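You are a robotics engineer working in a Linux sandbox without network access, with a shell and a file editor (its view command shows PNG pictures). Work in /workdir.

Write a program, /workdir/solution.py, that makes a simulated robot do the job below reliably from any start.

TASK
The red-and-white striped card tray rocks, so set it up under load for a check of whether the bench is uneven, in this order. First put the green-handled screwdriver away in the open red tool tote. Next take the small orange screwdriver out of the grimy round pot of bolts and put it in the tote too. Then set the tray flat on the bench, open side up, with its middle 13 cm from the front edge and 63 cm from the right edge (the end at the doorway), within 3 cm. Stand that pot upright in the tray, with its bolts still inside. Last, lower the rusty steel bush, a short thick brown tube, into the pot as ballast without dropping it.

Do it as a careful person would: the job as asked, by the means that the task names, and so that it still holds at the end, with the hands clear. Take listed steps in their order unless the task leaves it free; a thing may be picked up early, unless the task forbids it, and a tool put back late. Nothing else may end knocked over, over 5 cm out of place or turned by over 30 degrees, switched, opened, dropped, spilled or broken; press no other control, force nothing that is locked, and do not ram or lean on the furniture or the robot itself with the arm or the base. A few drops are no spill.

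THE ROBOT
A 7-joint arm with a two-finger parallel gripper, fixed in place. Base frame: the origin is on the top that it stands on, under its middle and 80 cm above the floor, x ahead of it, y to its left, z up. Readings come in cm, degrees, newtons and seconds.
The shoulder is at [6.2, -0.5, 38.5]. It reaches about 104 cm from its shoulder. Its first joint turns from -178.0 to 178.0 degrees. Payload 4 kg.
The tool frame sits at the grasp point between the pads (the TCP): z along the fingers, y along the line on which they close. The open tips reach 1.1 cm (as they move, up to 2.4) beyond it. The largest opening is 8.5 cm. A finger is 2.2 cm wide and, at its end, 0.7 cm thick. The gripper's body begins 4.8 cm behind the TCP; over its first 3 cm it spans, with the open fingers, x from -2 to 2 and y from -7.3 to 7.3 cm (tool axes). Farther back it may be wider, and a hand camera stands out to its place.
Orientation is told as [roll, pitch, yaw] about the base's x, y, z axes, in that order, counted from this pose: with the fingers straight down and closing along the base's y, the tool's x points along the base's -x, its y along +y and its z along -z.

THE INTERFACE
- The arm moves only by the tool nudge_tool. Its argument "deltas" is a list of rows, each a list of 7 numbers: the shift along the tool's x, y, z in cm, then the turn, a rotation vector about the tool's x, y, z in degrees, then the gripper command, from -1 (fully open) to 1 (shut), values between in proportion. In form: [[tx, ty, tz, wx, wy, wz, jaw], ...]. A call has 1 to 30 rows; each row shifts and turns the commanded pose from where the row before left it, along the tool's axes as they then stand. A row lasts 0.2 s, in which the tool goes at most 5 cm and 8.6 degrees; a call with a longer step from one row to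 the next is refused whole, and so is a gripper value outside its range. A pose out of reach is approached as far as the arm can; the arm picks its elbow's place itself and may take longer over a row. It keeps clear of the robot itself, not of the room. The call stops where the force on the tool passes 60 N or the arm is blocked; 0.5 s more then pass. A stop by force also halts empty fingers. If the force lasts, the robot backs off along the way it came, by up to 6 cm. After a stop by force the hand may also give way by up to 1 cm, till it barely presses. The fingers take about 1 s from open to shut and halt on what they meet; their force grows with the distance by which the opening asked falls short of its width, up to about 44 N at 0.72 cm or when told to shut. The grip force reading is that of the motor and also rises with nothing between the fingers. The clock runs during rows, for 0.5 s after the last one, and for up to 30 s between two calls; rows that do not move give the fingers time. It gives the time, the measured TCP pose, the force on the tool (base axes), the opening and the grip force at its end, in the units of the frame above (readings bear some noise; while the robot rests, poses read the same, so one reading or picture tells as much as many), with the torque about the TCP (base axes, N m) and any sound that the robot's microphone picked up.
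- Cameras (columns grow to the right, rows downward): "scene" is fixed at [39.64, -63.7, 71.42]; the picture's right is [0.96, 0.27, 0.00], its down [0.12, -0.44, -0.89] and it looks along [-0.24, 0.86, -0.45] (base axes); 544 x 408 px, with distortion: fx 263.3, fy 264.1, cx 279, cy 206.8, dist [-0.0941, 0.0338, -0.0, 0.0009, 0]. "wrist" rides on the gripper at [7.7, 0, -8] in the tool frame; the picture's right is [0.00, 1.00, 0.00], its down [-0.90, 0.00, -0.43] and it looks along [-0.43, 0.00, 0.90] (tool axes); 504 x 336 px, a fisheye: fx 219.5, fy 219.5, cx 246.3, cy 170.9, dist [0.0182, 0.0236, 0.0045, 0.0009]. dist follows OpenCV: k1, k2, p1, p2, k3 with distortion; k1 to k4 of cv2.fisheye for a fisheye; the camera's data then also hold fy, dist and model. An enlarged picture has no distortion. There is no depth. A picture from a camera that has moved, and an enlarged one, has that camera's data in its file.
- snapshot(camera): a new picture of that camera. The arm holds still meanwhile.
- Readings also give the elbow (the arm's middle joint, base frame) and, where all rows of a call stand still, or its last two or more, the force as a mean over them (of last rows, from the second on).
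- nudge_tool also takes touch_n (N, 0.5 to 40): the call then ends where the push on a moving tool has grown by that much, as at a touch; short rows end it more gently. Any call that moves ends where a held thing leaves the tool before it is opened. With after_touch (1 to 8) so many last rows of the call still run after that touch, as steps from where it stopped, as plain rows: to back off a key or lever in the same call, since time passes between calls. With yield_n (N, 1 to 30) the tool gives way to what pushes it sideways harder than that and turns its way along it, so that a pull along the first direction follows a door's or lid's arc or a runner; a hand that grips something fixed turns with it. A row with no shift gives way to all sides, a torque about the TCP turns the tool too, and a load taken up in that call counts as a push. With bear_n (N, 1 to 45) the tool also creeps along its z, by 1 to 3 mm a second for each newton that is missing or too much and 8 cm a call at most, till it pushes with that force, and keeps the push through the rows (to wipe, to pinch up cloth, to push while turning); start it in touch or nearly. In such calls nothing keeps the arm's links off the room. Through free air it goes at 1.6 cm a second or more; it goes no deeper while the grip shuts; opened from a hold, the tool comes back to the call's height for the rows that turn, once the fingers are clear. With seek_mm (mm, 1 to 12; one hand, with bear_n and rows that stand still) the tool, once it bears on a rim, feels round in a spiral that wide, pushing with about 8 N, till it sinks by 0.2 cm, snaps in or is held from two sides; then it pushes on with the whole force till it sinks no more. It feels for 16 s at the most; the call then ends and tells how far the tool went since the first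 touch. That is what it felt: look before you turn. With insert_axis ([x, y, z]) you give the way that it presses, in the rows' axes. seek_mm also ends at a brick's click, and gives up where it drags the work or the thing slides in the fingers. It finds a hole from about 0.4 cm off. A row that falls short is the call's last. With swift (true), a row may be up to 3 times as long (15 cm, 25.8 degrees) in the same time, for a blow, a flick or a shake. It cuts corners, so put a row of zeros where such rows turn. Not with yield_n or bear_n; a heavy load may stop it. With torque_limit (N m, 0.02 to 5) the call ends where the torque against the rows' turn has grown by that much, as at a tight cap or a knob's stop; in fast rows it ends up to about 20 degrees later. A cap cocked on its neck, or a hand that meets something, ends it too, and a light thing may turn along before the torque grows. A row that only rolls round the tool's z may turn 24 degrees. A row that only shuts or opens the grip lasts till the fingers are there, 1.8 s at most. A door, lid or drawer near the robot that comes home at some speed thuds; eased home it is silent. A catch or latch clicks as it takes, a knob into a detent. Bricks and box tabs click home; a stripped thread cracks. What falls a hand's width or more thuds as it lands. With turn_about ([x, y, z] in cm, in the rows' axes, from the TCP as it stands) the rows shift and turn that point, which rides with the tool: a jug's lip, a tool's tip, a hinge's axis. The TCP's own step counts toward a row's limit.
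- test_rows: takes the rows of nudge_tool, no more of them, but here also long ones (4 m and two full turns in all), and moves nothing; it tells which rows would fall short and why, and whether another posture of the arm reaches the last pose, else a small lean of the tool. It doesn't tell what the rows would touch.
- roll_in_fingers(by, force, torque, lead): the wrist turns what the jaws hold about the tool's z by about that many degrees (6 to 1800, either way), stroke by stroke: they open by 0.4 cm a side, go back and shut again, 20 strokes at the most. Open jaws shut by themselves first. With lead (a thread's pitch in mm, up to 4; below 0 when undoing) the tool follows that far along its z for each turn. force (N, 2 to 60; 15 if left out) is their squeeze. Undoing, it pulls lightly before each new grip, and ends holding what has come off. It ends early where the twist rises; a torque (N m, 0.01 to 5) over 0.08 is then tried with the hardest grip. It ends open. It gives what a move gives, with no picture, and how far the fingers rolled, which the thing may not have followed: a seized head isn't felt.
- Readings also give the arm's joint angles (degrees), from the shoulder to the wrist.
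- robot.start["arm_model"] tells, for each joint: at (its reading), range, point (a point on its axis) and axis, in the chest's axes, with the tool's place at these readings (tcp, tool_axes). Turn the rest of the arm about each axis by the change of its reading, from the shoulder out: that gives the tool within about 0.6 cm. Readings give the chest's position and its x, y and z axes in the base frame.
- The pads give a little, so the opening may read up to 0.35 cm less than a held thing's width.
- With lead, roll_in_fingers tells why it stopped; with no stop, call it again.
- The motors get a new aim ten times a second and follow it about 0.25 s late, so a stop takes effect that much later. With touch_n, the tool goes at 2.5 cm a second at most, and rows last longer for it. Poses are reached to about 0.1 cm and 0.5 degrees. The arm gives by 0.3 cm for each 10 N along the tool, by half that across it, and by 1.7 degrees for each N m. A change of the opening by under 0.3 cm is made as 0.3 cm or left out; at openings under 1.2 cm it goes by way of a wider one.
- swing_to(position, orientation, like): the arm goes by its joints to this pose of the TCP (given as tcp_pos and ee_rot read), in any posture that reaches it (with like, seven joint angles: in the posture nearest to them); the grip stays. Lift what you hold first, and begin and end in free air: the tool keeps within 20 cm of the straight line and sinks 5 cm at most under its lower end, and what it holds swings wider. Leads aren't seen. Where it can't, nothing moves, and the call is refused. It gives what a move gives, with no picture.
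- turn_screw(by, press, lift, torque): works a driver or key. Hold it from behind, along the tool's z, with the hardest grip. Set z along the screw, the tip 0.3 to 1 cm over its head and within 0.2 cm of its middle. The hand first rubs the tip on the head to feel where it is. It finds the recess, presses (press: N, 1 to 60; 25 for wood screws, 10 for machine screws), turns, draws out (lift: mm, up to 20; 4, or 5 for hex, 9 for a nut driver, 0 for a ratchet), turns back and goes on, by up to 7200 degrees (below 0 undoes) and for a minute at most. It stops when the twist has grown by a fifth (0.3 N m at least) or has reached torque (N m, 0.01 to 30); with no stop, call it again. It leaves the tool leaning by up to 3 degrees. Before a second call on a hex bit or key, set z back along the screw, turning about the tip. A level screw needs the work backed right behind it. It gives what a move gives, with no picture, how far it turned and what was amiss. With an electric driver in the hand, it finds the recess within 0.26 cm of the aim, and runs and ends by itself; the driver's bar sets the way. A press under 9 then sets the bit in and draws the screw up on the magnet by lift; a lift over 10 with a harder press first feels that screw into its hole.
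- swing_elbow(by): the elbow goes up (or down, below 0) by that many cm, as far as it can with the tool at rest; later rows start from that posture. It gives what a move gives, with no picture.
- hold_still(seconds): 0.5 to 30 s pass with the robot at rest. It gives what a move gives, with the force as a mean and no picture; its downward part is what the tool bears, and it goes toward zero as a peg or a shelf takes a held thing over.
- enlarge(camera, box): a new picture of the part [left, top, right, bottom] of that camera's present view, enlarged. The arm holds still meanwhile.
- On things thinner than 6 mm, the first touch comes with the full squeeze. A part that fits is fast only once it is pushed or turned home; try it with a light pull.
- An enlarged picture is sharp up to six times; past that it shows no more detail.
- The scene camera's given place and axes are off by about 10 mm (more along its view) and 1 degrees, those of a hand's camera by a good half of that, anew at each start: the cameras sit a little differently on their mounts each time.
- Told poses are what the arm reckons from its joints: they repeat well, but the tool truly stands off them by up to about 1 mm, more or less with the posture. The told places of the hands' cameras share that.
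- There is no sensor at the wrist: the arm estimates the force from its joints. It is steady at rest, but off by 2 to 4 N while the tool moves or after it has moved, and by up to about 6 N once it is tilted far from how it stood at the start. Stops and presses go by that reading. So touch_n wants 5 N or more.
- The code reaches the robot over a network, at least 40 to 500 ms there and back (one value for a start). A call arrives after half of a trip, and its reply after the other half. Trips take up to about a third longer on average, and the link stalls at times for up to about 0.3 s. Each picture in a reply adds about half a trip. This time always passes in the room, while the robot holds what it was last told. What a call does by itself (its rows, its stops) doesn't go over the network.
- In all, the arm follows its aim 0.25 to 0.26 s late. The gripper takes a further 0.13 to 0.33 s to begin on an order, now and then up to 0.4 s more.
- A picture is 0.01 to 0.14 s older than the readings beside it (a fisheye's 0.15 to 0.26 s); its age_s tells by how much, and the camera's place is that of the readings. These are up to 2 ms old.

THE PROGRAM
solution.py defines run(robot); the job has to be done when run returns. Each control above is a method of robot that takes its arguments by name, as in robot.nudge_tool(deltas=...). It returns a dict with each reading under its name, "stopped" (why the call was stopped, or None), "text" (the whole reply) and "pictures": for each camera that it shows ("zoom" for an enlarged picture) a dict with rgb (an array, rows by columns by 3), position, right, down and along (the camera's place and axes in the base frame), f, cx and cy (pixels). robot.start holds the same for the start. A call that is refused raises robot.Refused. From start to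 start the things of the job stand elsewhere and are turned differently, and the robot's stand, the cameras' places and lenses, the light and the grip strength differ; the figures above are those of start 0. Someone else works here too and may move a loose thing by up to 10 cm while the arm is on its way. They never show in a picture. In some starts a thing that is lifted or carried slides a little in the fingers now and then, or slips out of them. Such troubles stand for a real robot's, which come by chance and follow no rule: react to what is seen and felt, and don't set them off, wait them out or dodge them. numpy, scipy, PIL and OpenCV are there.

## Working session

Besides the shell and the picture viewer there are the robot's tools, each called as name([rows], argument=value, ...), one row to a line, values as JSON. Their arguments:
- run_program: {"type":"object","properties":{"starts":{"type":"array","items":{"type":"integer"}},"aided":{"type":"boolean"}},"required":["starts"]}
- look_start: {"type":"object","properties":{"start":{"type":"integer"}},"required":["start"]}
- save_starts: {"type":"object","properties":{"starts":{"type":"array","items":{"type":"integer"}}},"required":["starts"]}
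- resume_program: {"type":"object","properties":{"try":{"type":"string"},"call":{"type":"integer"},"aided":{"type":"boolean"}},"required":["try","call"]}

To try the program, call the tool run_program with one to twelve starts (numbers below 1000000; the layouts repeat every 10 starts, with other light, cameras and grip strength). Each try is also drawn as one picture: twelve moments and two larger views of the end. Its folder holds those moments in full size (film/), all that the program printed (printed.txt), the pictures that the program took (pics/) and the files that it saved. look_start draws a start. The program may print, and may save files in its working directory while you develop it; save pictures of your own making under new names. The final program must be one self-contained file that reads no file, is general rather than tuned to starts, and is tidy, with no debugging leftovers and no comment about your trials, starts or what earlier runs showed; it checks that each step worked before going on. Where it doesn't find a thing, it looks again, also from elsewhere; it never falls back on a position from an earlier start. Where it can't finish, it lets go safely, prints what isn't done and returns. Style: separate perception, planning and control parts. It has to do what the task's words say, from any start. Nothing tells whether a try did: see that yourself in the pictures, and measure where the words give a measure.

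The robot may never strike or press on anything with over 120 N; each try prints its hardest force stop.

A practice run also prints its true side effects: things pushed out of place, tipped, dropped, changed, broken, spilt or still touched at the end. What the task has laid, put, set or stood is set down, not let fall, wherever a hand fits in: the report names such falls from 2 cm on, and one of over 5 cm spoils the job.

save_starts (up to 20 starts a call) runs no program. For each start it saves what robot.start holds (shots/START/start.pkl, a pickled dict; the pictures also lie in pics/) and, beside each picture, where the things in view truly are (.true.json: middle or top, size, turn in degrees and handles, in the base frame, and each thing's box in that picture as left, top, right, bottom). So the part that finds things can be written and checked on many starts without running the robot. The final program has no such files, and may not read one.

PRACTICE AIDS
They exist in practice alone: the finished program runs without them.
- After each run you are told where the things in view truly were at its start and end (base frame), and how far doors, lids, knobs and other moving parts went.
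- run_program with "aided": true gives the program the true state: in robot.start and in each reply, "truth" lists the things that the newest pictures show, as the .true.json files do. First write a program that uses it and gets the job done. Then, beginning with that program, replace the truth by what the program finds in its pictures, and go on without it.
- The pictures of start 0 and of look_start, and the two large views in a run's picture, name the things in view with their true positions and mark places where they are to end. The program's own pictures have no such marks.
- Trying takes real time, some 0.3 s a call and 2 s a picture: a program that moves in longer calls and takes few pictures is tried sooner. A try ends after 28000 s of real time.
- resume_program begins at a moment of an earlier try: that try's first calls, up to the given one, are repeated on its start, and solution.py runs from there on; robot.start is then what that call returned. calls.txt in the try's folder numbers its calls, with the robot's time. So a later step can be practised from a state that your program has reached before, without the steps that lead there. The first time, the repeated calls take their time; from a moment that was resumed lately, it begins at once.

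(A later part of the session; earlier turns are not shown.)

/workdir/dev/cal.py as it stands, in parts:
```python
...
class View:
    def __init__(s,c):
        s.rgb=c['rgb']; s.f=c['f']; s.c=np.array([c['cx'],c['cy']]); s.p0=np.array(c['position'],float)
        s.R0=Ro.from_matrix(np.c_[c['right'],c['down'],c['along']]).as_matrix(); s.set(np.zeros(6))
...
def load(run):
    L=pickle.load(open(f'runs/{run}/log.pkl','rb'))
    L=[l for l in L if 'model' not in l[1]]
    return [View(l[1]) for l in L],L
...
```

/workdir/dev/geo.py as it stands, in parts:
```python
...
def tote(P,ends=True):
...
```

View /workdir/view/a.png

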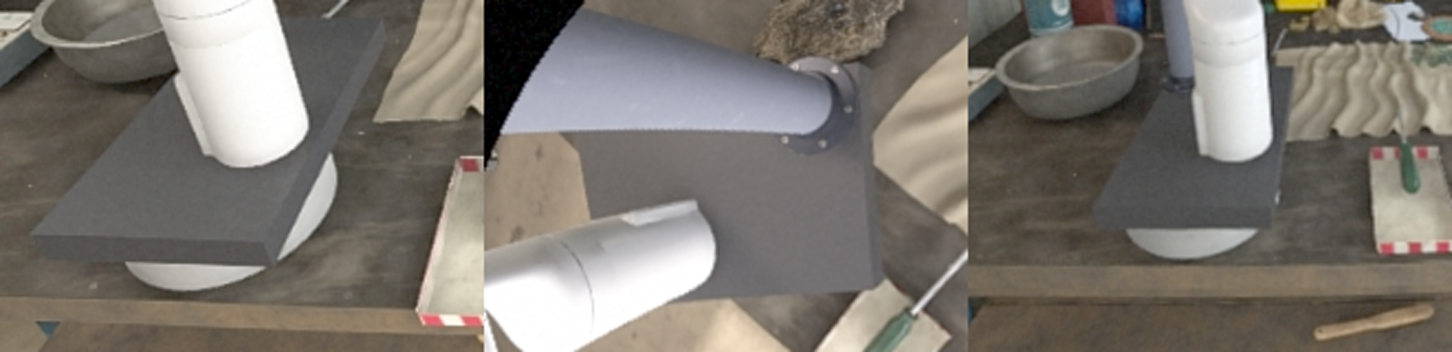

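```bash
mkdir -p /workdir/src; cd /workdir; cat > src/1_geometry.py <<'E'
"""Put two screwdrivers in the tote, then stack tray, pot and bush at a measured spot.

The file has five parts: geometry, perception, planning, control and the job itself.
Lengths are in cm, angles in degrees and forces in N, in the robot's base frame.
"""
import itertools
from dataclasses import dataclass

import cv2
import numpy as np
from scipy.optimize import least_squares
from scipy.spatial.transform import Rotation

# =====================================================================================
# GEOMETRY: frames, the shapes of the things, and the shape of the robot
# =====================================================================================

UP = np.array([0.0, 0.0, 1.0])
X, Y, Z, YAW, PITCH, ROLL = range(6)  # the entries of a thing's pose


def unit(v):
    return v / np.maximum(np.linalg.norm(v, axis=-1, keepdims=True), 1e-9)


def heading(azimuth):
    """Level unit vector(s) at an azimuth."""
    a = np.radians(azimuth)
    return np.stack([np.cos(a), np.sin(a), np.zeros_like(a)], axis=-1)


def azimuth_of(v):
    return np.degrees(np.arctan2(v[1], v[0]))


def wrap(angle, period=360.0):
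    return (angle + period / 2) % period - period / 2


def turn(axis, angle):
    return Rotation.from_rotvec(unit(np.asarray(axis, float)) * angle, degrees=True).as_matrix()


def angle_between(a, b):
    """Angle of the rotation that takes the axes a to the axes b."""
    return np.degrees(Rotation.from_matrix(a.T @ b).magnitude())


def axes_of(pose):
    """Rotation matrix of a pose (x, y, z, yaw, pitch, roll), or of a stack of poses."""
    return Rotation.from_euler("ZYX", np.asarray(pose)[..., 3:], degrees=True).as_matrix()


def to_local(pose, points):
    return (points - pose[:3]) @ axes_of(pose)


def to_base(pose, points):
    return np.asarray(points, float) @ axes_of(pose).T + pose[:3]


def pose_along(point, direction):
    """Pose of a round thing whose own z axis runs along a direction."""
    pitch = np.degrees(np.arccos(np.clip(unit(direction)[2], -1, 1)))
    return np.r_[point, azimuth_of(direction), pitch, 0.0]


def tool_axes(camera_side, lean_towards=0.0, lean=0.0):
    """Fingers down, the camera at one azimuth; then the fingertips swung towards another."""
    down = np.column_stack([heading(camera_side), heading(camera_side - 90.0), -UP])
    return turn(heading(lean_towards - 90.0), lean) @ down


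def box_distance(points, centre, half):
    d = np.abs(points - centre) - half
    return np.linalg.norm(np.maximum(d, 0), axis=-1) + np.minimum(d.max(axis=-1), 0)


def box_points(low, high, step=0.8):
    """Points all over the faces of a box."""
    ticks = [np.linspace(a, b, int(np.ceil((b - a) / step)) + 1) for a, b in zip(low, high)]
    grid = np.stack(np.meshgrid(*ticks, indexing="ij"), axis=-1)
    outer = np.ones(grid.shape[:3], bool)
    outer[1:-1, 1:-1, 1:-1] = False
    return grid[outer]


def ring(radius, z, count):
    return radius * heading(np.arange(count) * 360.0 / count) + z * UP


def along_lines(lines, step):
    """Points on straight lines, and the direction of the line at each."""
    points, tangents = [], []
    for a, b in np.asarray(lines, float):
        count = int(np.ceil(np.linalg.norm(b - a) / step))
        points.append(a + np.outer((np.arange(count) + 0.5) / count, b - a))
        tangents.append(np.tile(unit(b - a), (count, 1)))
    return np.vstack(points), np.vstack(tangents)


def rectangle(half_x, half_y, z):
    corners = [(-half_x, -half_y, z), (half_x, -half_y, z), (half_x, half_y, z), (-half_x, half_y, z)]
    return list(zip(corners, corners[1:] + corners[:1]))


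class Round:
    """A thing that is round about its own z axis.

    sections: (z from, z to, radius); rims: (z, radius, side), a circle on an end that faces
    up (+1) or down (-1); paint: (colour name, points that show that colour).
    """

    def __init__(self, name, sections, rims, paint, step):
        self.name, self.sections, self.rims, self.paint, self.step = name, sections, rims, paint, step
        self.reach = max(np.hypot(max(-a, b), r) for a, b, r in sections)

    def outline(self, eyes):
        """Edge points, their tangents and whether they show, from each eye in the thing's frame."""
        across = unit(np.cross(UP, eyes))[:, None]
        points, tangents, shows = [], [], []
        for z0, z1, radius in self.sections:
            spine, way = along_lines([(z0 * UP, z1 * UP)], self.step)
            sideways = np.hypot(eyes[:, :1], eyes[:, 1:2]) > 2.5 * radius
            for side in (-1, 1):
                points.append(spine + side * radius * across)
                tangents.append(np.broadcast_to(way, points[-1].shape))
                shows.append(np.broadcast_to(sideways, points[-1].shape[:2]))
        for z, radius, side in self.rims:
            circle = ring(radius, z, int(min(40, max(8, 2 * np.pi * radius / self.step))))
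            points.append(np.broadcast_to(circle, (len(eyes), *circle.shape)))
            tangents.append(np.broadcast_to(unit(np.cross(UP, circle)), points[-1].shape))
            shows.append(np.broadcast_to(side * (eyes[:, 2:] - z) > 3.0, points[-1].shape[:2]))
        return np.hstack(points), np.hstack(tangents), np.hstack(shows)

    def surface(self):
        return np.vstack([ring(r, z, max(6, int(8 * r))) for a, b, r in self.sections
                          for z in np.linspace(a, b, int((b - a) / 0.8) + 2)])

    def distance(self, points):
        out = np.hypot(points[..., 0], points[..., 1])
        flat = np.stack([out, points[..., 2]], axis=-1)
        return np.min([box_distance(flat, (0, (a + b) / 2), (r, (b - a) / 2))
                       for a, b, r in self.sections], axis=0)


class Pot(Round):
    RADIUS, WALL, HEIGHT, FLOOR = 5.05, 0.5, 6.6, 0.4  # RADIUS is that of the wall's middle

    def __init__(self):
        super().__init__("pot of bolts", [(0.0, self.HEIGHT, 5.3)],
                         [(self.HEIGHT, 5.3, 1), (self.HEIGHT, 5.0, 1)],
                         [("dark", ring(3.6, self.HEIGHT, 12))], 0.8)

    def outline(self, eyes):
        """The wall is as dark as the bench, so the rim alone counts."""
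        points, tangents, shows = super().outline(eyes)
        return points[:, -79:], tangents[:, -79:], shows[:, -79:]

    def distance(self, points):
        flat = np.stack([np.hypot(points[..., 0], points[..., 1]), points[..., 2]], axis=-1)
        wall = box_distance(flat, (self.RADIUS, self.HEIGHT / 2), (self.WALL / 2, self.HEIGHT / 2))
        return np.minimum(wall, box_distance(flat, (0, self.FLOOR / 2), (self.RADIUS, self.FLOOR / 2)))


class Tray:
    name = "card tray"
    RIM, FOOT, HEIGHT, FLOOR = (9.72, 5.55), (9.3, 5.15), 2.1, 0.2  # RIM and FOOT: half sizes
    reach = 11.2

    def __init__(self):
        self.edges = along_lines(rectangle(*self.RIM, self.HEIGHT), 0.9)
        self.paint = [("cream", along_lines(rectangle(7.8, 3.8, self.FLOOR), 2.0)[0]),
                      ("stripes", along_lines(rectangle(9.5, 5.35, 1.1), 1.2)[0])]

    def outline(self, eyes):
        points, tangents = (np.broadcast_to(e, (len(eyes), *e.shape)) for e in self.edges)
        return points, tangents, np.ones(points.shape[:2], bool)

    def surface(self):
        return np.vstack([self.edges[0], along_lines(rectangle(*self.FOOT, 0.0), 0.9)[0]])

    def distance(self, points):
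        outside = box_distance(points[..., :2], 0.0, (9.5, 5.35))
        flat = np.stack([outside, points[..., 2]], axis=-1)
        wall = box_distance(flat, (0, self.HEIGHT / 2), (0.2, self.HEIGHT / 2))
        return np.minimum(wall, np.hypot(np.maximum(outside, 0), points[..., 2] - self.FLOOR))


class Tote:
    """An open box with a gable at each end and a carrying bar between the gables."""
    name = "tool tote"
    LONG, WIDE, WALL, TOP, BAR, BAR_RADIUS, FLOOR = 20.0, 10.0, 9.0, 18.0, 16.4, 0.92, 0.3
    reach = 24.0

    def __init__(self):
        gable = [(-self.WIDE, self.WALL), (-2.0, self.TOP), (2.0, self.TOP), (self.WIDE, self.WALL)]
        lines = [((x, *a), (x, *b)) for x in (-self.LONG, self.LONG) for a, b in zip(gable, gable[1:])]
        lines += [((-self.LONG, y, self.WALL), (self.LONG, y, self.WALL)) for y in (-self.WIDE, self.WIDE)]
        self.edges = along_lines(lines, 1.5)
        self.bar = along_lines([((-19, 0, self.BAR), (19, 0, self.BAR))], 2.0)
        inside = [(x, y, 7.0) for x in np.linspace(-19, 19, 11) for y in (-9, -6, 6, 9)]
        ends = [(x, y, 13.0) for x in (-self.LONG, self.LONG) for y in (-5, -3, 3, 5)]
        self.paint = [("red", np.array(inside + ends * 2, float))]

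    def outline(self, eyes):
        across = self.BAR_RADIUS * unit(np.cross((1, 0, 0), eyes - self.BAR * UP))[:, None]
        rims = np.broadcast_to(self.edges[0], (len(eyes), *self.edges[0].shape))
        points = np.hstack([rims, self.bar[0] + across, self.bar[0] - across])
        tangents = np.vstack([self.edges[1], self.bar[1], self.bar[1]])
        return points, np.broadcast_to(tangents, points.shape), np.ones(points.shape[:2], bool)

    def distance(self, points):
        """Distance to the walls, the gables and the bar; the floor is left out."""
        x, y, z = np.abs(points[..., 0]), np.abs(points[..., 1]), points[..., 2]
        wall = np.hypot(np.maximum(np.abs(y - self.WIDE + 0.15) - 0.15, 0), np.maximum(z - self.WALL, 0))
        bar = np.maximum(np.hypot(y, z - self.BAR) - self.BAR_RADIUS, 0)
        lengthwise = np.hypot(np.minimum(wall, bar), np.maximum(x - self.LONG - 0.6, 0))
        slope = 0.747 * (y - self.WIDE) + 0.664 * (z - self.WALL)
        beside = np.maximum(np.maximum(slope, 0), np.maximum(y - self.WIDE, z - self.TOP))
        return np.minimum(lengthwise, np.hypot(np.maximum(np.abs(x - self.LONG + 0.15) - 0.15, 0), beside))


def spine(z0, z1, count):
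    return np.outer(np.linspace(z0, z1, count), UP)


# A screwdriver's origin is where its handle is gripped, and its z axis points to the tip.
GREEN = Round("green screwdriver", [(-4.6, 2.4, 1.33), (2.4, 4.4, 1.05), (4.6, 15.4, 0.3)],
              [], [("green", spine(-4.4, 4.0, 12))], 0.6)
ORANGE = Round("orange screwdriver", [(-2.4, -0.6, 0.76), (-0.6, 2.4, 0.66), (2.5, 7.6, 0.19)],
               [], [("orange", spine(-2.2, -0.8, 5)), ("grey", spine(0.2, 2.0, 5))], 0.35)
BUSH = Round("steel bush", [(-3.3, 3.3, 2.1)], [(3.3, 2.1, 1), (3.3, 1.48, 1), (-3.3, 2.1, -1), (-3.3, 1.48, -1)],
             [("brown", np.vstack([ring(1.3, z, 6) for z in (-2.6, 0.0, 2.6)]))], 0.5)
POT, TRAY, TOTE = Pot(), Tray(), Tote()


class Hand:
    """The gripper with its cameras and the wrist, in the tool frame."""
    MAX_OPENING = 8.5
    CAMERA = np.array([7.7, 0.0, -8.1])
    CAMERA_SLANT = 25.5  # the camera looks this far from the tool's z, towards the fingers
    WRIST = 31.0  # the wrist's bend lies this far behind the TCP

    @staticmethod
    def finger_joint(opening):
        y = opening / 2 + 0.75
        return y, -7.65 + np.sqrt(5.7 ** 2 - (y - 1.3) ** 2)

    @classmethod
    def tip(cls, opening):
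        """How far the fingertips reach beyond the TCP."""
        return cls.finger_joint(opening)[1] + 4.4

    @staticmethod
    def link(a, b, radius, half_width):
        a, b = np.array(a), np.array(b)
        normal = radius * unit(b - a)[::-1] * (-1, 1)
        middle = a + np.outer(np.linspace(0, 1, 8), b - a)
        cap = ring(radius, 0, 6)[:, :2]
        profile = np.vstack([middle + normal, middle - normal, a + cap, b + cap])
        return np.vstack([np.insert(profile, 0, x, axis=1) for x in np.linspace(-half_width, half_width, 3)])

    @classmethod
    def finger_parts(cls, opening):
        """Convex parts of both fingers, the two pads first."""
        (y, z), tip, face = cls.finger_joint(opening), cls.tip(opening), opening / 2
        table = [0.0, 2.5, 4.0, 8.5]
        knuckle = (np.interp(opening, table, [5.4, 5.75, 6.0, 6.35]),
                   np.interp(opening, table, [-6.4, -6.9, -7.3, -8.7]))
        parts = [box_points((-1.1, face, tip - 3.75), (1.1, face + 0.7, tip)),
                 box_points((-0.8, face + 0.7, tip - 4.4), (0.8, face + 1.3, tip - 0.6)),
                 cls.link((y + 1.7, z - 0.6), knuckle, 0.65, 1.35),
                 cls.link((y, z), (1.3, -7.65), 0.6, 1.95)]
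        return [part * (1, side, 1) for part in parts for side in (1, -1)]

    @staticmethod
    def body_parts():
        """The palm, the box on its back, the camera, its bracket, the sensor head and the wrist."""
        return [box_points((-2.0, -3.0, -7.0), (2.0, 3.0, -4.8), 1.2),
                box_points((-2.0, -4.3, -10.5), (2.0, 4.3, -7.0), 1.2),
                box_points((-5.4, -1.7, -12.0), (-3.1, 1.7, -8.4), 1.0),
                box_points((6.5, -1.3, -11.5), (9.7, 1.3, -8.3), 1.0),
                box_points((3.7, -0.6, -12.6), (6.8, 0.6, -10.2), 1.2),
                box_points((3.5, -4.6, -16.5), (7.7, 4.6, -13.7), 1.2),
                np.vstack([ring(3.75, z, 20) for z in np.arange(-10.0, -27.0, -1.2)])]

    @classmethod
    def points(cls, opening):
        return np.vstack(cls.finger_parts(opening) + cls.body_parts())


def stand_distance(points):
    """Distance to the robot's own base plate, column and mast."""
    plate = box_distance(points, (0.0, 4.8, 5.0), (12.2, 16.8, 5.3))
    column = np.hypot(points[..., 0] - 6.0, points[..., 1]) - 6.5
    mast = np.hypot(points[..., 0] + 7.5, points[..., 1] - 16.0) - 4.5
    return np.minimum(plate, np.minimum(column, mast))


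class Kinematics:
    """The arm's model; it is solved with the elbow up, in the plane of the arm."""

    def __init__(self, start):
        model, chest, axes = start["arm_model"], np.array(start["chest position"]), np.array(start["chest axes"])
        self.at, self.range = np.array(model["at"]), np.array(model["range"])
        self.points = np.array(model["point"]) @ axes + chest
        self.axes = unit(np.array(model["axis"]) @ axes)
        self.tcp = np.array(model["tcp"]) @ axes + chest
        self.tool = Rotation.from_matrix((np.array(model["tool_axes"]) @ axes).T).as_matrix()
        self.shoulder = np.r_[self.points[0, :2], self.points[1, 2]]

    def forward(self, joints):
        """The TCP, the tool's axes, and a point and the direction of each joint's axis."""
        turns = Rotation.from_rotvec(self.axes * (joints - self.at)[:, None], degrees=True).as_matrix()
        axes, shift, points, directions = np.eye(3), np.zeros(3), [], []
        for point, axis, step in zip(self.points, self.axes, turns):
            points.append(axes @ point + shift)
            directions.append(axes @ axis)
            shift, axes = shift + axes @ (point - step @ point), axes @ step
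        return axes @ self.tcp + shift, axes @ self.tool, np.array(points), np.array(directions)

    def solve(self, position, axes):
        """Joint angles for a tool pose, or None where it is out of reach."""
        wrist = position - Hand.WRIST * axes[:, 2] - self.shoulder
        joints = np.array([azimuth_of(wrist), 30.0, 0.0, 80.0, 0.0, 60.0, 0.0])
        rest = self.forward(joints)[1].T @ axes
        joints[6] = -np.degrees(np.arctan2(rest[1, 0] - rest[0, 1], rest[0, 0] + rest[1, 1]))
        for _ in range(40):
            tcp, now, points, directions = self.forward(joints)
            error = np.r_[position - tcp, 30 * Rotation.from_matrix(axes @ now.T).as_rotvec()]
            if np.linalg.norm(error) < 0.02:
                return wrap(joints)
            jacobian = np.hstack([np.cross(directions, tcp - points), 30 * directions]).T
            jacobian[:, 2] = 0
            step = jacobian.T @ np.linalg.solve(jacobian @ jacobian.T + np.eye(6), error)
            joints += np.degrees(step) * min(1.0, 0.4 / np.abs(step).max())
        return None

    def comfort(self, position, axes):
        """How many degrees the tightest joint has to spare at a tool pose; below 0 if it is no good."""
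        joints = self.solve(position, axes)
        if joints is None:
            return -100.0
        spare = np.minimum(joints - self.range[:, 0], self.range[:, 1] - joints)
        return min(np.min(spare - (5, 5, 0, 2, 15, 5, 22)), joints[5] - 8.0)


E
cat > src/2_perception.py <<'E'
# =====================================================================================
# PERCEPTION: pictures in, poses out
# =====================================================================================

@dataclass
class Sighting:
    pose: np.ndarray
    edges: float  # how well the outline lies on edges in the pictures, up to 1
    colour: float  # how much of the thing has its colours, up to 1
    seen: float  # the share of the outline that is in view

    @property
    def score(self):
        return self.edges + 0.5 * self.colour


class View:
    """An enlarged (so undistorted) picture of the hand's camera, and where it was taken from."""

    def __init__(self, picture, tcp, axes, opening, mount):
        self.rgb, self.focal = picture["rgb"], float(picture["f"])
        self.centre = np.array([picture["cx"], picture["cy"]], float)
        self.told_eye = np.array(picture["position"], float)
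        self.told_axes = Rotation.from_matrix(
            np.column_stack([picture["right"], picture["down"], picture["along"]])).as_matrix()
        self.tcp, self.tool, self.opening = tcp, axes, opening
        self.cache = {}
        self.set_mount(mount)

    def set_mount(self, mount):
        """Correct the told pose by the camera's shift and turn on its mount."""
        self.eye = self.told_eye + self.told_axes @ mount[:3]
        self.axes = self.told_axes @ Rotation.from_rotvec(mount[3:], degrees=True).as_matrix()
        self.cache.pop("clear", None)

    def project(self, points):
        local = (points - self.eye) @ self.axes
        return self.centre + self.focal * local[..., :2] / np.maximum(local[..., 2:], 0.5)

    def rays(self, pixels):
        return unit(np.insert((pixels - self.centre) / self.focal, 2, 1.0, axis=-1) @ self.axes.T)

    def on_level(self, pixels, z):
        """Where the rays through these pixels meet the level z."""
        rays = self.rays(np.asarray(pixels, float))
        return self.eye + rays * (z - self.eye[2]) / np.minimum(rays[..., 2:], -0.05)

    def sample(self, image, pixels):
        """Values of an image at an (n, m, 2) array of pixels; 0 outside of it."""
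        pixels = np.ascontiguousarray(pixels, np.float32)
        return cv2.remap(image, pixels, None, cv2.INTER_LINEAR, borderMode=cv2.BORDER_CONSTANT)

    def cached(self, key, make):
        if key not in self.cache:
            self.cache[key] = make()
        return self.cache[key]

    def clear(self):
        """1 where the hand doesn't hide the room, else 0."""
        def make():
            mask = np.ones(self.rgb.shape[:2], np.uint8)
            for part in Hand.finger_parts(self.opening) + Hand.body_parts()[:2]:
                pixels = self.project(part @ self.tool.T + self.tcp)
                cv2.fillConvexPoly(mask, cv2.convexHull(np.round(pixels).astype(np.int32)), 0)
            return cv2.erode(mask, np.ones((7, 7), np.uint8)).astype(np.float32)
        return self.cached("clear", make)

    def edge_field(self, blur, sharp):
        """Edge directions as double-angle vectors, their length levelling off or (sharp) not."""
        def make():
            image = cv2.GaussianBlur(np.sqrt(self.rgb.astype(np.float32) / 255), (0, 0), blur)
            dx, dy = (cv2.Sobel(image, cv2.CV_32F, i, 1 - i) * (blur + 0.4) * 2.5 / 8 for i in (1, 0))
            xx, yy, xy = (dx * dx).mean(axis=2), (dy * dy).mean(axis=2), (dx * dy).mean(axis=2)
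            power = xx + yy
            weight = (power + 0.02 ** 2) ** -0.75 if sharp else 1 / (power + 0.025 ** 2)
            return np.dstack([(xx - yy) * weight, 2 * xy * weight])
        return self.cached(("edges", blur, sharp), make)

    def edge_support(self, points, tangents, blur_cm, sharp=False):
        """How strongly an edge runs through each point along its tangent, and whether it is in view."""
        pixels = self.project(points)
        way = unit(self.project(points + 0.05 * tangents) - pixels)
        blur = blur_cm * self.focal / np.linalg.norm(points[len(points) // 2, 0] - self.eye)
        blur = min((0.7, 1.0, 1.5, 2.2, 3.3, 5.0, 7.5), key=lambda b: abs(np.log(b / blur)))
        field = self.sample(self.edge_field(blur, sharp), pixels)
        support = field[..., 0] * (way[..., 1] ** 2 - way[..., 0] ** 2) - field[..., 1] * 2 * way.prod(axis=-1)
        return support, self.sample(self.clear(), pixels)

    def colour(self, name):
        return self.cached(name, lambda: colour_map(self.rgb, name))

    def colour_at(self, name, points):
        pixels = self.project(points)
        return self.sample(self.colour(name), pixels), self.sample(self.clear(), pixels)


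def ramp(value, low, high):
    return np.clip((value - low) / (high - low), 0, 1)


def colour_map(rgb, name):
    """How much each pixel has the named colour, from 0 to 1."""
    r, g, b = cv2.split(cv2.GaussianBlur(rgb.astype(np.float32), (0, 0), 0.8) + 3.0)
    if name == "red":
        return ramp(r / np.maximum(g, b), 1.2, 1.5) * ramp(b / g, 0.66, 0.78)
    if name == "green":
        return ramp(g / r, 1.04, 1.2) * ramp(g / b, 1.02, 1.15)
    if name == "orange":
        return ramp(r / g, 1.5, 1.75) * ramp(g / b, 1.15, 1.3) * ramp(r, 90, 130)
    if name == "grey":
        return ramp(b / r, 0.72, 0.86) * ramp(g, 170, 130)
    if name == "cream":
        return ramp(g, 85, 125) * ramp(r / g, 1.3, 1.2)
    if name == "brown":
        return ramp(r / b, 1.12, 1.28) * ramp(r / g, 1.5, 1.35) * ramp(g, 40, 62) * ramp(g, 150, 120)
    if name == "dark":
        return ramp(g, 105, 75)
    if name == "stripes":
        near = np.ones((7, 7), np.uint8)
        red = ramp(r / np.maximum(g, b), 1.3, 1.7) * ramp(r, 60, 90)
        return cv2.dilate(red, near) * cv2.dilate(colour_map(rgb, "cream"), near)
    raise KeyError(name)


def blobs(view, colour, min_area):
    """Pixel lists of the patches of a colour, the largest first."""
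    mask = (view.colour(colour) * view.clear() > 0.5).astype(np.uint8)
    count, labels, stats, _ = cv2.connectedComponentsWithStats(
        cv2.morphologyEx(mask, cv2.MORPH_CLOSE, np.ones((5, 5), np.uint8)))
    order = [i for i in 1 + np.argsort(-stats[1:count, cv2.CC_STAT_AREA]) if stats[i, cv2.CC_STAT_AREA] >= min_area]
    return [np.argwhere(labels == i)[:, ::-1].astype(float) for i in order[:8]]


# ---- the camera's mount

def image_features(view):
    grey = (255 * (cv2.cvtColor(view.rgb, cv2.COLOR_RGB2GRAY) / 255.0) ** 0.6).astype(np.uint8)
    sift = cv2.SIFT_create(2500, contrastThreshold=0.01, enable_precise_upscale=True)
    keys, descriptors = sift.detectAndCompute(grey, view.clear().astype(np.uint8))
    if descriptors is None or len(keys) < 2:
        return None
    return np.array([k.pt for k in keys]), np.sqrt(descriptors / descriptors.sum(axis=1, keepdims=True))


def epipolar_error(a, b, pixels_a, pixels_b):
    """By how many pixels matched features miss being rays that meet."""
    rays_a, rays_b, baseline = a.rays(pixels_a), b.rays(pixels_b), unit(b.eye - a.eye)
    plane_a, plane_b = np.cross(baseline, rays_a), np.cross(baseline, rays_b)
    scale = np.sqrt((plane_a ** 2).sum(axis=1) / b.focal ** 2 + (plane_b ** 2).sum(axis=1) / a.focal ** 2)
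    return (plane_a * rays_b).sum(axis=1) / scale


def calibrate_mount(views):
    """The camera's offset on its mount that makes the views agree, and how many features then do."""
    features, matches = [image_features(view) for view in views], []
    for i, j in itertools.combinations(range(len(views)), 2):
        if features[i] is None or features[j] is None or np.linalg.norm(views[i].eye - views[j].eye) < 3:
            continue
        pairs = cv2.BFMatcher().knnMatch(features[i][1], features[j][1], k=2)
        good = [best for best, second in pairs if best.distance < 0.8 * second.distance]
        a, b = features[i][0][[m.queryIdx for m in good]], features[j][0][[m.trainIdx for m in good]]
        likely = np.abs(epipolar_error(views[i], views[j], a, b)) < 0.06 * views[i].focal
        if likely.sum() > 5:
            matches.append((views[i], views[j], a[likely], b[likely]))

    def residuals(mount):
        for view in views:
            view.set_mount(mount)
        return np.concatenate([epipolar_error(*match) for match in matches] + [mount])

    mount = np.zeros(6)
    for scale in (4.0, 1.5, 0.5):
        mount = least_squares(residuals, mount, loss="cauchy", f_scale=scale).x
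    return mount, int((np.abs(residuals(mount)[:-6]) < 1.0).sum())


# ---- fitting a shape to views

def edge_scores(shape, views, poses, blur_cm, sharp=False):
    """For each pose, the mean edge support of the shape's outline, and the share of it in view."""
    axes, total, weight, whole = axes_of(poses), 0.0, 0.0, 0.0
    back = axes.transpose(0, 2, 1)
    for view in views:
        points, tangents, shows = shape.outline(np.einsum("nij,nj->ni", back, view.eye - poses[:, :3]))
        support, clear = view.edge_support(points @ back + poses[:, None, :3], tangents @ back, blur_cm, sharp)
        total = total + (support * clear * shows).sum(axis=1)
        weight = weight + (clear * shows).sum(axis=1)
        whole = np.maximum(whole, shows.sum(axis=1))
    return total / np.maximum(weight, 0.4 * whole + 1e-6), np.minimum(weight / (whole + 1e-6), 1.0)


def colour_scores(shape, views, poses):
    """For each pose, how well the shape's colours are there, as the geometric mean over them."""
    back, score = axes_of(poses).transpose(0, 2, 1), 1.0
    for name, patch in shape.paint:
        samples = [view.colour_at(name, patch @ back + poses[:, None, :3]) for view in views]
        total = sum((value * clear).sum(axis=1) for value, clear in samples)
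        score = score * total / np.maximum(sum(clear.sum(axis=1) for _, clear in samples), 0.4 * len(patch))
    return score ** (1 / len(shape.paint))


def in_batches(score, poses):
    return np.concatenate([score(poses[i:i + 1500]) for i in range(0, len(poses), 1500)])


def match_scores(shape, views, poses, blur_cm):
    return in_batches(lambda p: edge_scores(shape, views, p, blur_cm)[0] + 0.5 * colour_scores(shape, views, p), poses)


def assess(shape, views, pose):
    edges, seen = edge_scores(shape, views, pose[None], 0.06)
    return Sighting(pose, float(edges[0]), float(colour_scores(shape, views, pose[None])[0]), float(seen[0]))


def climb(score, pose, free, step, finest, reach):
    """Pattern search over the free entries of a pose; a turn is scaled to move the far end by a step."""
    moves = np.zeros((3 ** len(free), 6))
    moves[:, free] = list(itertools.product((0, -1, 1), repeat=len(free)))
    moves[:, 3:] *= np.degrees(1 / reach)
    for _ in range(60):
        best = np.argmax(score(pose + step * moves))
        pose = pose + step * moves[best]
        if best == 0:
            step /= 2
            if step < finest:
                break
    return pose


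def refine(shape, views, pose, free, blur_cm=0.25):
    """Slide a pose onto the edges, from a coarse blur down to a fine one."""
    for blur in (0.6, 0.25, 0.1):
        if blur <= blur_cm:
            pose = climb(lambda p: match_scores(shape, views, p, blur), pose, free, blur, blur / 2, shape.reach)
    pose = climb(lambda p: edge_scores(shape, views, p, 0.04, True)[0] + 0.1 * colour_scores(shape, views, p),
                 pose, free, 0.08, 0.01, shape.reach)
    return assess(shape, views, pose)


def pose_grid(centre, radius, step, z, yaws=(0.0,), pitch=0.0):
    ticks = np.arange(-radius, radius + step / 2, step)
    grid = np.stack(np.meshgrid(ticks, ticks, [0.0], yaws, [pitch], [0.0]), axis=-1).reshape(-1, 6)
    return grid[np.hypot(grid[:, X], grid[:, Y]) <= radius] + (centre[0], centre[1], z, 0, 0, 0)


def peaks(poses, scores, count, apart):
    """The best few poses that lie apart from each other."""
    found, scores = [], scores.copy()
    while len(found) < count and np.isfinite(scores).any():
        found.append(poses[np.argmax(scores)])
        scores[np.linalg.norm(poses[:, :2] - found[-1][:2], axis=1) < apart] = -np.inf
    return found


def best_of(sightings):
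    return max(sightings, key=lambda s: s.score, default=None)


def with_colour(shape, views, poses, least):
    """The poses at which the shape's colours show well enough to look for its edges."""
    return poses[in_batches(lambda p: colour_scores(shape, views, p), poses) >= least]


def search_grid(shape, views, poses, free, blur_cm, least_colour):
    poses = with_colour(shape, views, poses, least_colour)
    if not len(poses):
        return None
    starts = peaks(poses, match_scores(shape, views, poses, blur_cm), 4, 1.5)
    return best_of(refine(shape, views, pose, free, blur_cm) for pose in starts)


# ---- the things

def red_patch(view):
    """The middle of the largest red patch, taken to be at the height of the tote's walls, and its area."""
    patches = blobs(view, "red", 200)
    if not patches:
        return None, 0.0
    points = view.on_level(patches[0], Tote.WALL)
    area = (np.linalg.norm(points - view.eye, axis=1) ** 2).sum() / view.focal ** 2
    return np.median(points, axis=0), area


def find_tote(views, centre, radius):
    poses = pose_grid(centre, radius, 1.5, 0.0, np.arange(-90.0, 90.0, 5.0))
    scores = in_batches(lambda p: colour_scores(TOTE, views, p), poses)
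    poses = poses[np.argsort(-scores)[:1500]]
    starts = peaks(poses, match_scores(TOTE, views, poses, 0.6), 4, 2.0)
    return best_of(refine(TOTE, views, pose, [X, Y, YAW], 0.6) for pose in starts)


def find_tray(views, centre, radius):
    spots = pose_grid(centre, radius, 1.0, 0.0)
    stripes = [view.on_level(np.argwhere(view.colour("stripes") > 0.5)[::20, ::-1], 1.1) for view in views]
    near = sum((np.linalg.norm(spots[:, None, :2] - s[None, :, :2], axis=2) < Tray.reach).sum(axis=1) for s in stripes)
    spots = spots[np.argsort(-near)[:700]]
    poses = np.vstack([spots + yaw * np.eye(6)[YAW] for yaw in np.arange(-90.0, 90.0, 5.0)])
    return search_grid(TRAY, views, poses, [X, Y, YAW], 0.6, 0.15)


def find_pot(views, centre, radius):
    return search_grid(POT, views, pose_grid(centre, radius, 0.3, 0.0), [X, Y], 0.1, 0.4)


def find_standing_bush(views, centre, radius):
    return search_grid(BUSH, views, pose_grid(centre, radius, 0.3, 3.3), [X, Y], 0.1, 0.35)


def find_lying_bush(views, centre, radius):
    poses = pose_grid(centre, radius, 0.6, 2.1, np.arange(-90.0, 90.0, 12.0), 90.0)
    return search_grid(BUSH, views, poses, [X, Y, YAW], 0.25, 0.35)


def meeting_point(eyes, rays):
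    """The point nearest to some rays, and its largest distance from them."""
    across = np.eye(3) - rays[:, :, None] * rays[:, None, :]
    point = np.linalg.solve(across.sum(axis=0) + 1e-9 * np.eye(3), np.einsum("nij,nj->i", across, eyes))
    return point, np.linalg.norm(np.einsum("nij,nj->ni", across, point - eyes), axis=1).max()


def colour_spots(views, colour, areas, centre, radius):
    """Points at which two views see a patch of that colour and size (in cm^2), best agreeing first."""
    rays = []
    for view in views:
        per_cm2 = (view.focal / np.linalg.norm(view.eye - np.r_[centre[:2], 2.0])) ** 2
        patches = [p for p in blobs(view, colour, 0.5 * areas[0] * per_cm2) if len(p) < 2 * areas[1] * per_cm2]
        rays.append([view.rays(patch.mean(axis=0)) for patch in patches])
    spots = []
    for i, j in itertools.combinations(range(len(views)), 2):
        for pair in itertools.product(rays[i], rays[j]):
            point, miss = meeting_point(np.array([views[i].eye, views[j].eye]), np.array(pair))
            if miss < 1.5 and -3 < point[2] < 14 and np.linalg.norm(point[:2] - centre[:2]) < radius:
                spots.append(np.r_[point[:2], max(point[2], 0.8), miss])
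    spots = np.array(spots).reshape(-1, 4)
    return [spot[:3] for spot in peaks(spots, -spots[:, 3], 5, 1.5)]


def find_screwdriver(shape, views, centre, radius):
    """Find the coloured part in two views, then the way in which the rest points."""
    colour, patch = shape.paint[0]
    area = np.ptp(patch[:, 2]) * 2 * shape.sections[0][2]
    turns = np.array(list(itertools.product(np.arange(0.0, 360.0, 4.0), np.arange(62.0, 146.0, 6.0), [0.0])))
    sightings = []
    for spot in colour_spots(views, colour, (0.5 * area, 1.5 * area), centre, radius):
        poses = np.hstack([np.zeros_like(turns), turns])
        ways = axes_of(poses)[:, :, 2]
        poses[:, :3] = spot - patch[:, 2].mean() * ways
        poses = poses[poses[:, Z] + shape.sections[-1][1] * ways[:, 2] > -2.0]
        scores = match_scores(shape, views, poses, 0.25)
        for _ in range(2):
            start = poses[np.argmax(scores)]
            scores[np.abs(wrap(poses[:, YAW] - start[YAW])) < 30] = -np.inf
            sightings.append(refine(shape, views, start, [X, Y, Z, YAW, PITCH]))
    return best_of(sightings)


# ---- the bench

@dataclass
class Bench:
    corner: np.ndarray  # where the front edge meets the right edge
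    azimuth: float  # along the front edge, towards the right

    def point(self, from_right, from_front):
        return (self.corner - np.multiply.outer(from_right, heading(self.azimuth))
                + np.multiply.outer(from_front, heading(self.azimuth + 90)))

    def measure(self, points):
        """Distances from the right edge and from the front edge."""
        offset = points - self.corner
        return -offset @ heading(self.azimuth), offset @ heading(self.azimuth + 90)


def border_scores(views, lines, span, blur_cm, sharp=False):
    """How well lines (x, y, 0, azimuth, ...) are borders with the dark top on their left alone."""
    ways, left = heading(lines[:, YAW])[:, None], heading(lines[:, YAW] + 90)[:, None]
    points = lines[:, None, :3] + span[:, None] * ways
    total, weight = 0.0, 0.0
    for view in views:
        support, clear = view.edge_support(points, np.broadcast_to(ways, points.shape), blur_cm, sharp)
        inside = view.colour_at("dark", points + 0.8 * left)[0] * (1 - view.colour_at("red", points + 0.8 * left)[0])
        outside = np.mean([1 - view.colour_at("dark", points - d * left)[0] for d in (1.5, 5.0, 10.0)], axis=0)
        total, weight = total + (clear * inside * outside * support).sum(axis=1), weight + clear.sum(axis=1)
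    return total / np.maximum(weight, len(span))


def find_border(views, lines, span, free):
    line = lines[np.argmax(in_batches(lambda p: border_scores(views, p, span, 0.6), lines))]
    for blur, sharp in ((0.25, False), (0.08, True)):
        line = climb(lambda p: border_scores(views, p, span, blur, sharp), line, free, 2 * blur, blur / 4, np.ptp(span))
    return line, float(border_scores(views, line[None], span, 0.25)[0])


def find_bench(views, tote):
    """The bench's front right corner. The robot and the tote both stand on the bench, the tote further right."""
    middle, rough = 0.6 * tote[:3], azimuth_of(tote)
    lines = np.array([np.r_[middle + d * heading(rough + 90), rough + a, 0, 0]
                      for d in np.arange(-40.0, 0.0, 0.6) for a in np.arange(-30.0, 30.0, 0.8)])
    front, front_score = find_border(views, lines, np.linspace(-40, 50, 61), [X, Y, YAW])
    lines = np.array([np.r_[front[:3] + d * heading(front[YAW]), front[YAW] + 90, 0, 0]
                      for d in np.arange(10.0, 110.0, 0.4)])
    right, right_score = find_border(views, lines, np.linspace(0.5, 55, 50), [X, Y])
    along = (right[:3] - front[:3]) @ heading(front[YAW])
    return Bench(front[:3] + along * heading(front[YAW]), front[YAW]), min(front_score, right_score)


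E
cat > dev/t1.py <<'E'
import sys,pickle,time
src=open('src/1_geometry.py').read()+open('src/2_perception.py').read(); exec(src)
np.set_printoptions(suppress=True,precision=2,linewidth=200)
def show(n,s,t0,tr=None):
    print('  ',n,None if s is None else (s.pose,round(s.edges,2),round(s.colour,2),round(s.seen,2)),'err',None if tr is None or s is None else s.pose[:2]-tr[:2],round(time.time()-t0,1))
for st in sys.argv[1:]:
    L=[l for l in pickle.load(open(f'runs/005_start{st}/log.pkl','rb')) if 'model' not in l[1]]
    T={t['name'].split()[-1] if 'screw' not in t['name'] else t['name'].split()[-2]:np.array(t['centre']) for l in L for t in l[2] if 'centre' in t}
    V=[View(l[1],l[0][0],l[0][1],8.5,np.zeros(6)) for l in L]
    m,n=calibrate_mount(V[:6]); print(st,m,n,[ (None if p is None else p.round(0),round(a)) for p,a in map(red_patch,V[:1])])
    for v in V: v.set_mount(m)
    t=time.time(); to=find_tote(V[:6],T['tote']+5,18); show('tote',to,t,T['tote'])
    t=time.time(); b,s=find_bench(V[:6],to.pose); print('   bench',b,s,b.point(63,13),round(time.time()-t,1))
    c=b.point(63,13)
    for n,f,k,vs in(('tray',find_tray,'tray',V[10:12]),('pot',find_pot,'pot',V[6:8]),('bush',find_standing_bush,'bush',V[8:10]),('lying',find_lying_bush,'bush',V[8:10]),
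          ('green',lambda *a:find_screwdriver(GREEN,*a),'green',V[10:12]),('orange',lambda *a:find_screwdriver(ORANGE,*a),'orange',V[6:8])):
        t=time.time(); show(n,f(V[1:4],c,35),t,T[k])
        t=time.time(); show(n+' near',f(vs,T[k],12),t,T[k])
E
python3 dev/t1.py 0 5
```

```text
0 [ 0.56 -0.19  0.13 -0.1  -0.36  0.14] 982 [(array([62., 63.,  9.]), 1265)]
   tote (array([64.37, 65.65,  0.  , 52.65,  0.  ,  0.  ]), 0.89, 0.73, 1.0) err [-0.13 -0.15] 1.8
   bench Bench(corner=array([86.07, 69.17,  0.  ]), azimuth=np.float64(44.97468705991482)) 0.3966603664545043 [32.31 33.84  0.  ] 1.2
   tray (array([ 22.49,  15.7 ,   0.  , -45.22,   0.  ,   0.  ]), 0.74, 0.55, 1.0) err [-0.51 -0.2 ] 1.1
   tray near (array([ 22.75,  15.76,   0.  , -44.9 ,   0.  ,   0.  ]), 0.7, 0.29, 1.0) err [-0.25 -0.14] 0.6
   pot (array([45.21, 38.12,  0.  ,  0.  ,  0.  ,  0.  ]), 0.81, 0.93, 1.0) err [-0.09 -0.08] 1.4
   pot near (array([45.18, 38.13,  0.  ,  0.  ,  0.  ,  0.  ]), 0.87, 0.96, 1.0) err [-0.12 -0.07] 0.5
   bush (array([20.49, 32.69,  3.3 ,  0.  ,  0.  ,  0.  ]), 0.93, 1.0, 1.0) err [-0.11 -0.01] 1.9
   bush near (array([20.54, 32.7 ,  3.3 ,  0.  ,  0.  ,  0.  ]), 0.84, 1.0, 1.0) err [-0.06  0.  ] 0.4
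   lying (array([ -0.65,  26.3 ,   2.1 , -73.75,  90.  ,   0.  ]), 0.69, 0.85, 1.0) err [-21.25  -6.4 ] 7.1
   lying near (array([ 21.51,  22.46,   2.1 , -40.24,  90.  ,   0.  ]), 0.65, 0.77, 1.0) err [  0.91 -10.24] 0.9
   green (array([ 19.66,  19.49,   2.71, 142.75, 100.89,   0.  ]), 0.87, 0.99, 1.0) err [ 3.76 -3.51] 1.0
   green near (array([ 19.52,  19.15,   1.29, 134.38,  79.62,   0.  ]), 0.84, 1.0, 1.0) err [ 3.62 -3.85] 0.5
   orange (array([ 43.12,  38.52,   3.91, 359.2 , 138.82,   0.  ]), 0.48, 0.84, 1.0) err [-2.18  0.32] 0.5
   orange near (array([ 43.16,  38.4 ,   4.49, 353.73, 122.46,   0.  ]), 0.71, 0.96, 1.0) err [-2.14  0.2 ] 0.4
5 [ 0.15  0.03 -1.86  0.02  0.21  0.64] 1130 [(array([93., -3.,  9.]), 1690)]
   tote (array([93.08, -1.  ,  0.  , -7.76,  0.  ,  0.  ]), 0.91, 0.8, 1.0) err [-0.12 -0.  ] 1.6
   bench Bench(corner=array([109.88, -11.99,   0.  ]), azimuth=np.float64(0.027532923688229863)) 0.4989799362430388 [46.87  0.98  0.  ] 1.3
   tray (array([33.52, -1.99,  0.  , 89.81,  0.  ,  0.  ]), 0.68, 0.39, 1.0) err [0.32 0.11] 0.8
   tray near (array([ 32.83,  -2.08,   0.  , -90.09,   0.  ,   0.  ]), 0.81, 0.28, 1.0) err [-0.37  0.02] 0.6
   pot (array([59.05, -5.09,  0.  ,  0.  ,  0.  ,  0.  ]), 0.74, 0.97, 1.0) err [ 0.05 -0.09] 1.5
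   pot near (array([58.96, -5.02,  0.  ,  0.  ,  0.  ,  0.  ]), 0.84, 0.92, 1.0) err [-0.04 -0.02] 0.4
   bush (array([44.56,  8.78,  3.3 ,  0.  ,  0.  ,  0.  ]), 0.92, 1.0, 1.0) err [-0.04 -0.02] 1.4
   bush near (array([44.55,  8.72,  3.3 ,  0.  ,  0.  ,  0.  ]), 0.87, 1.0, 1.0) err [-0.05 -0.08] 0.3
   lying (array([18.61, 19.85,  2.1 , 58.39, 90.  ,  0.  ]), 0.65, 0.9, 1.0) err [-25.99  11.05] 5.9
   lying near (array([ 35.91,   3.59,   2.1 , -89.71,  90.  ,   0.  ]), 0.83, 0.59, 1.0) err [-8.69 -5.21] 0.7
   green (array([33.26,  2.53,  2.54, 91.72, 91.81,  0.  ]), 0.9, 0.99, 1.0) err [ 0.06 -5.37] 1.5
   green near (array([33.18,  2.47,  2.42, 90.14, 87.54,  0.  ]), 0.85, 1.0, 1.0) err [-0.02 -5.43] 0.5
   orange (array([ 57.74,  -3.42,   4.36, 309.89, 132.73,   0.  ]), 0.52, 0.93, 1.0) err [-1.36  1.58] 0.6
   orange near (array([ 57.62,  -3.31,   4.33, 310.11, 132.54,   0.  ]), 0.54, 1.0, 1.0) err [-1.48  1.69] 0.5
```

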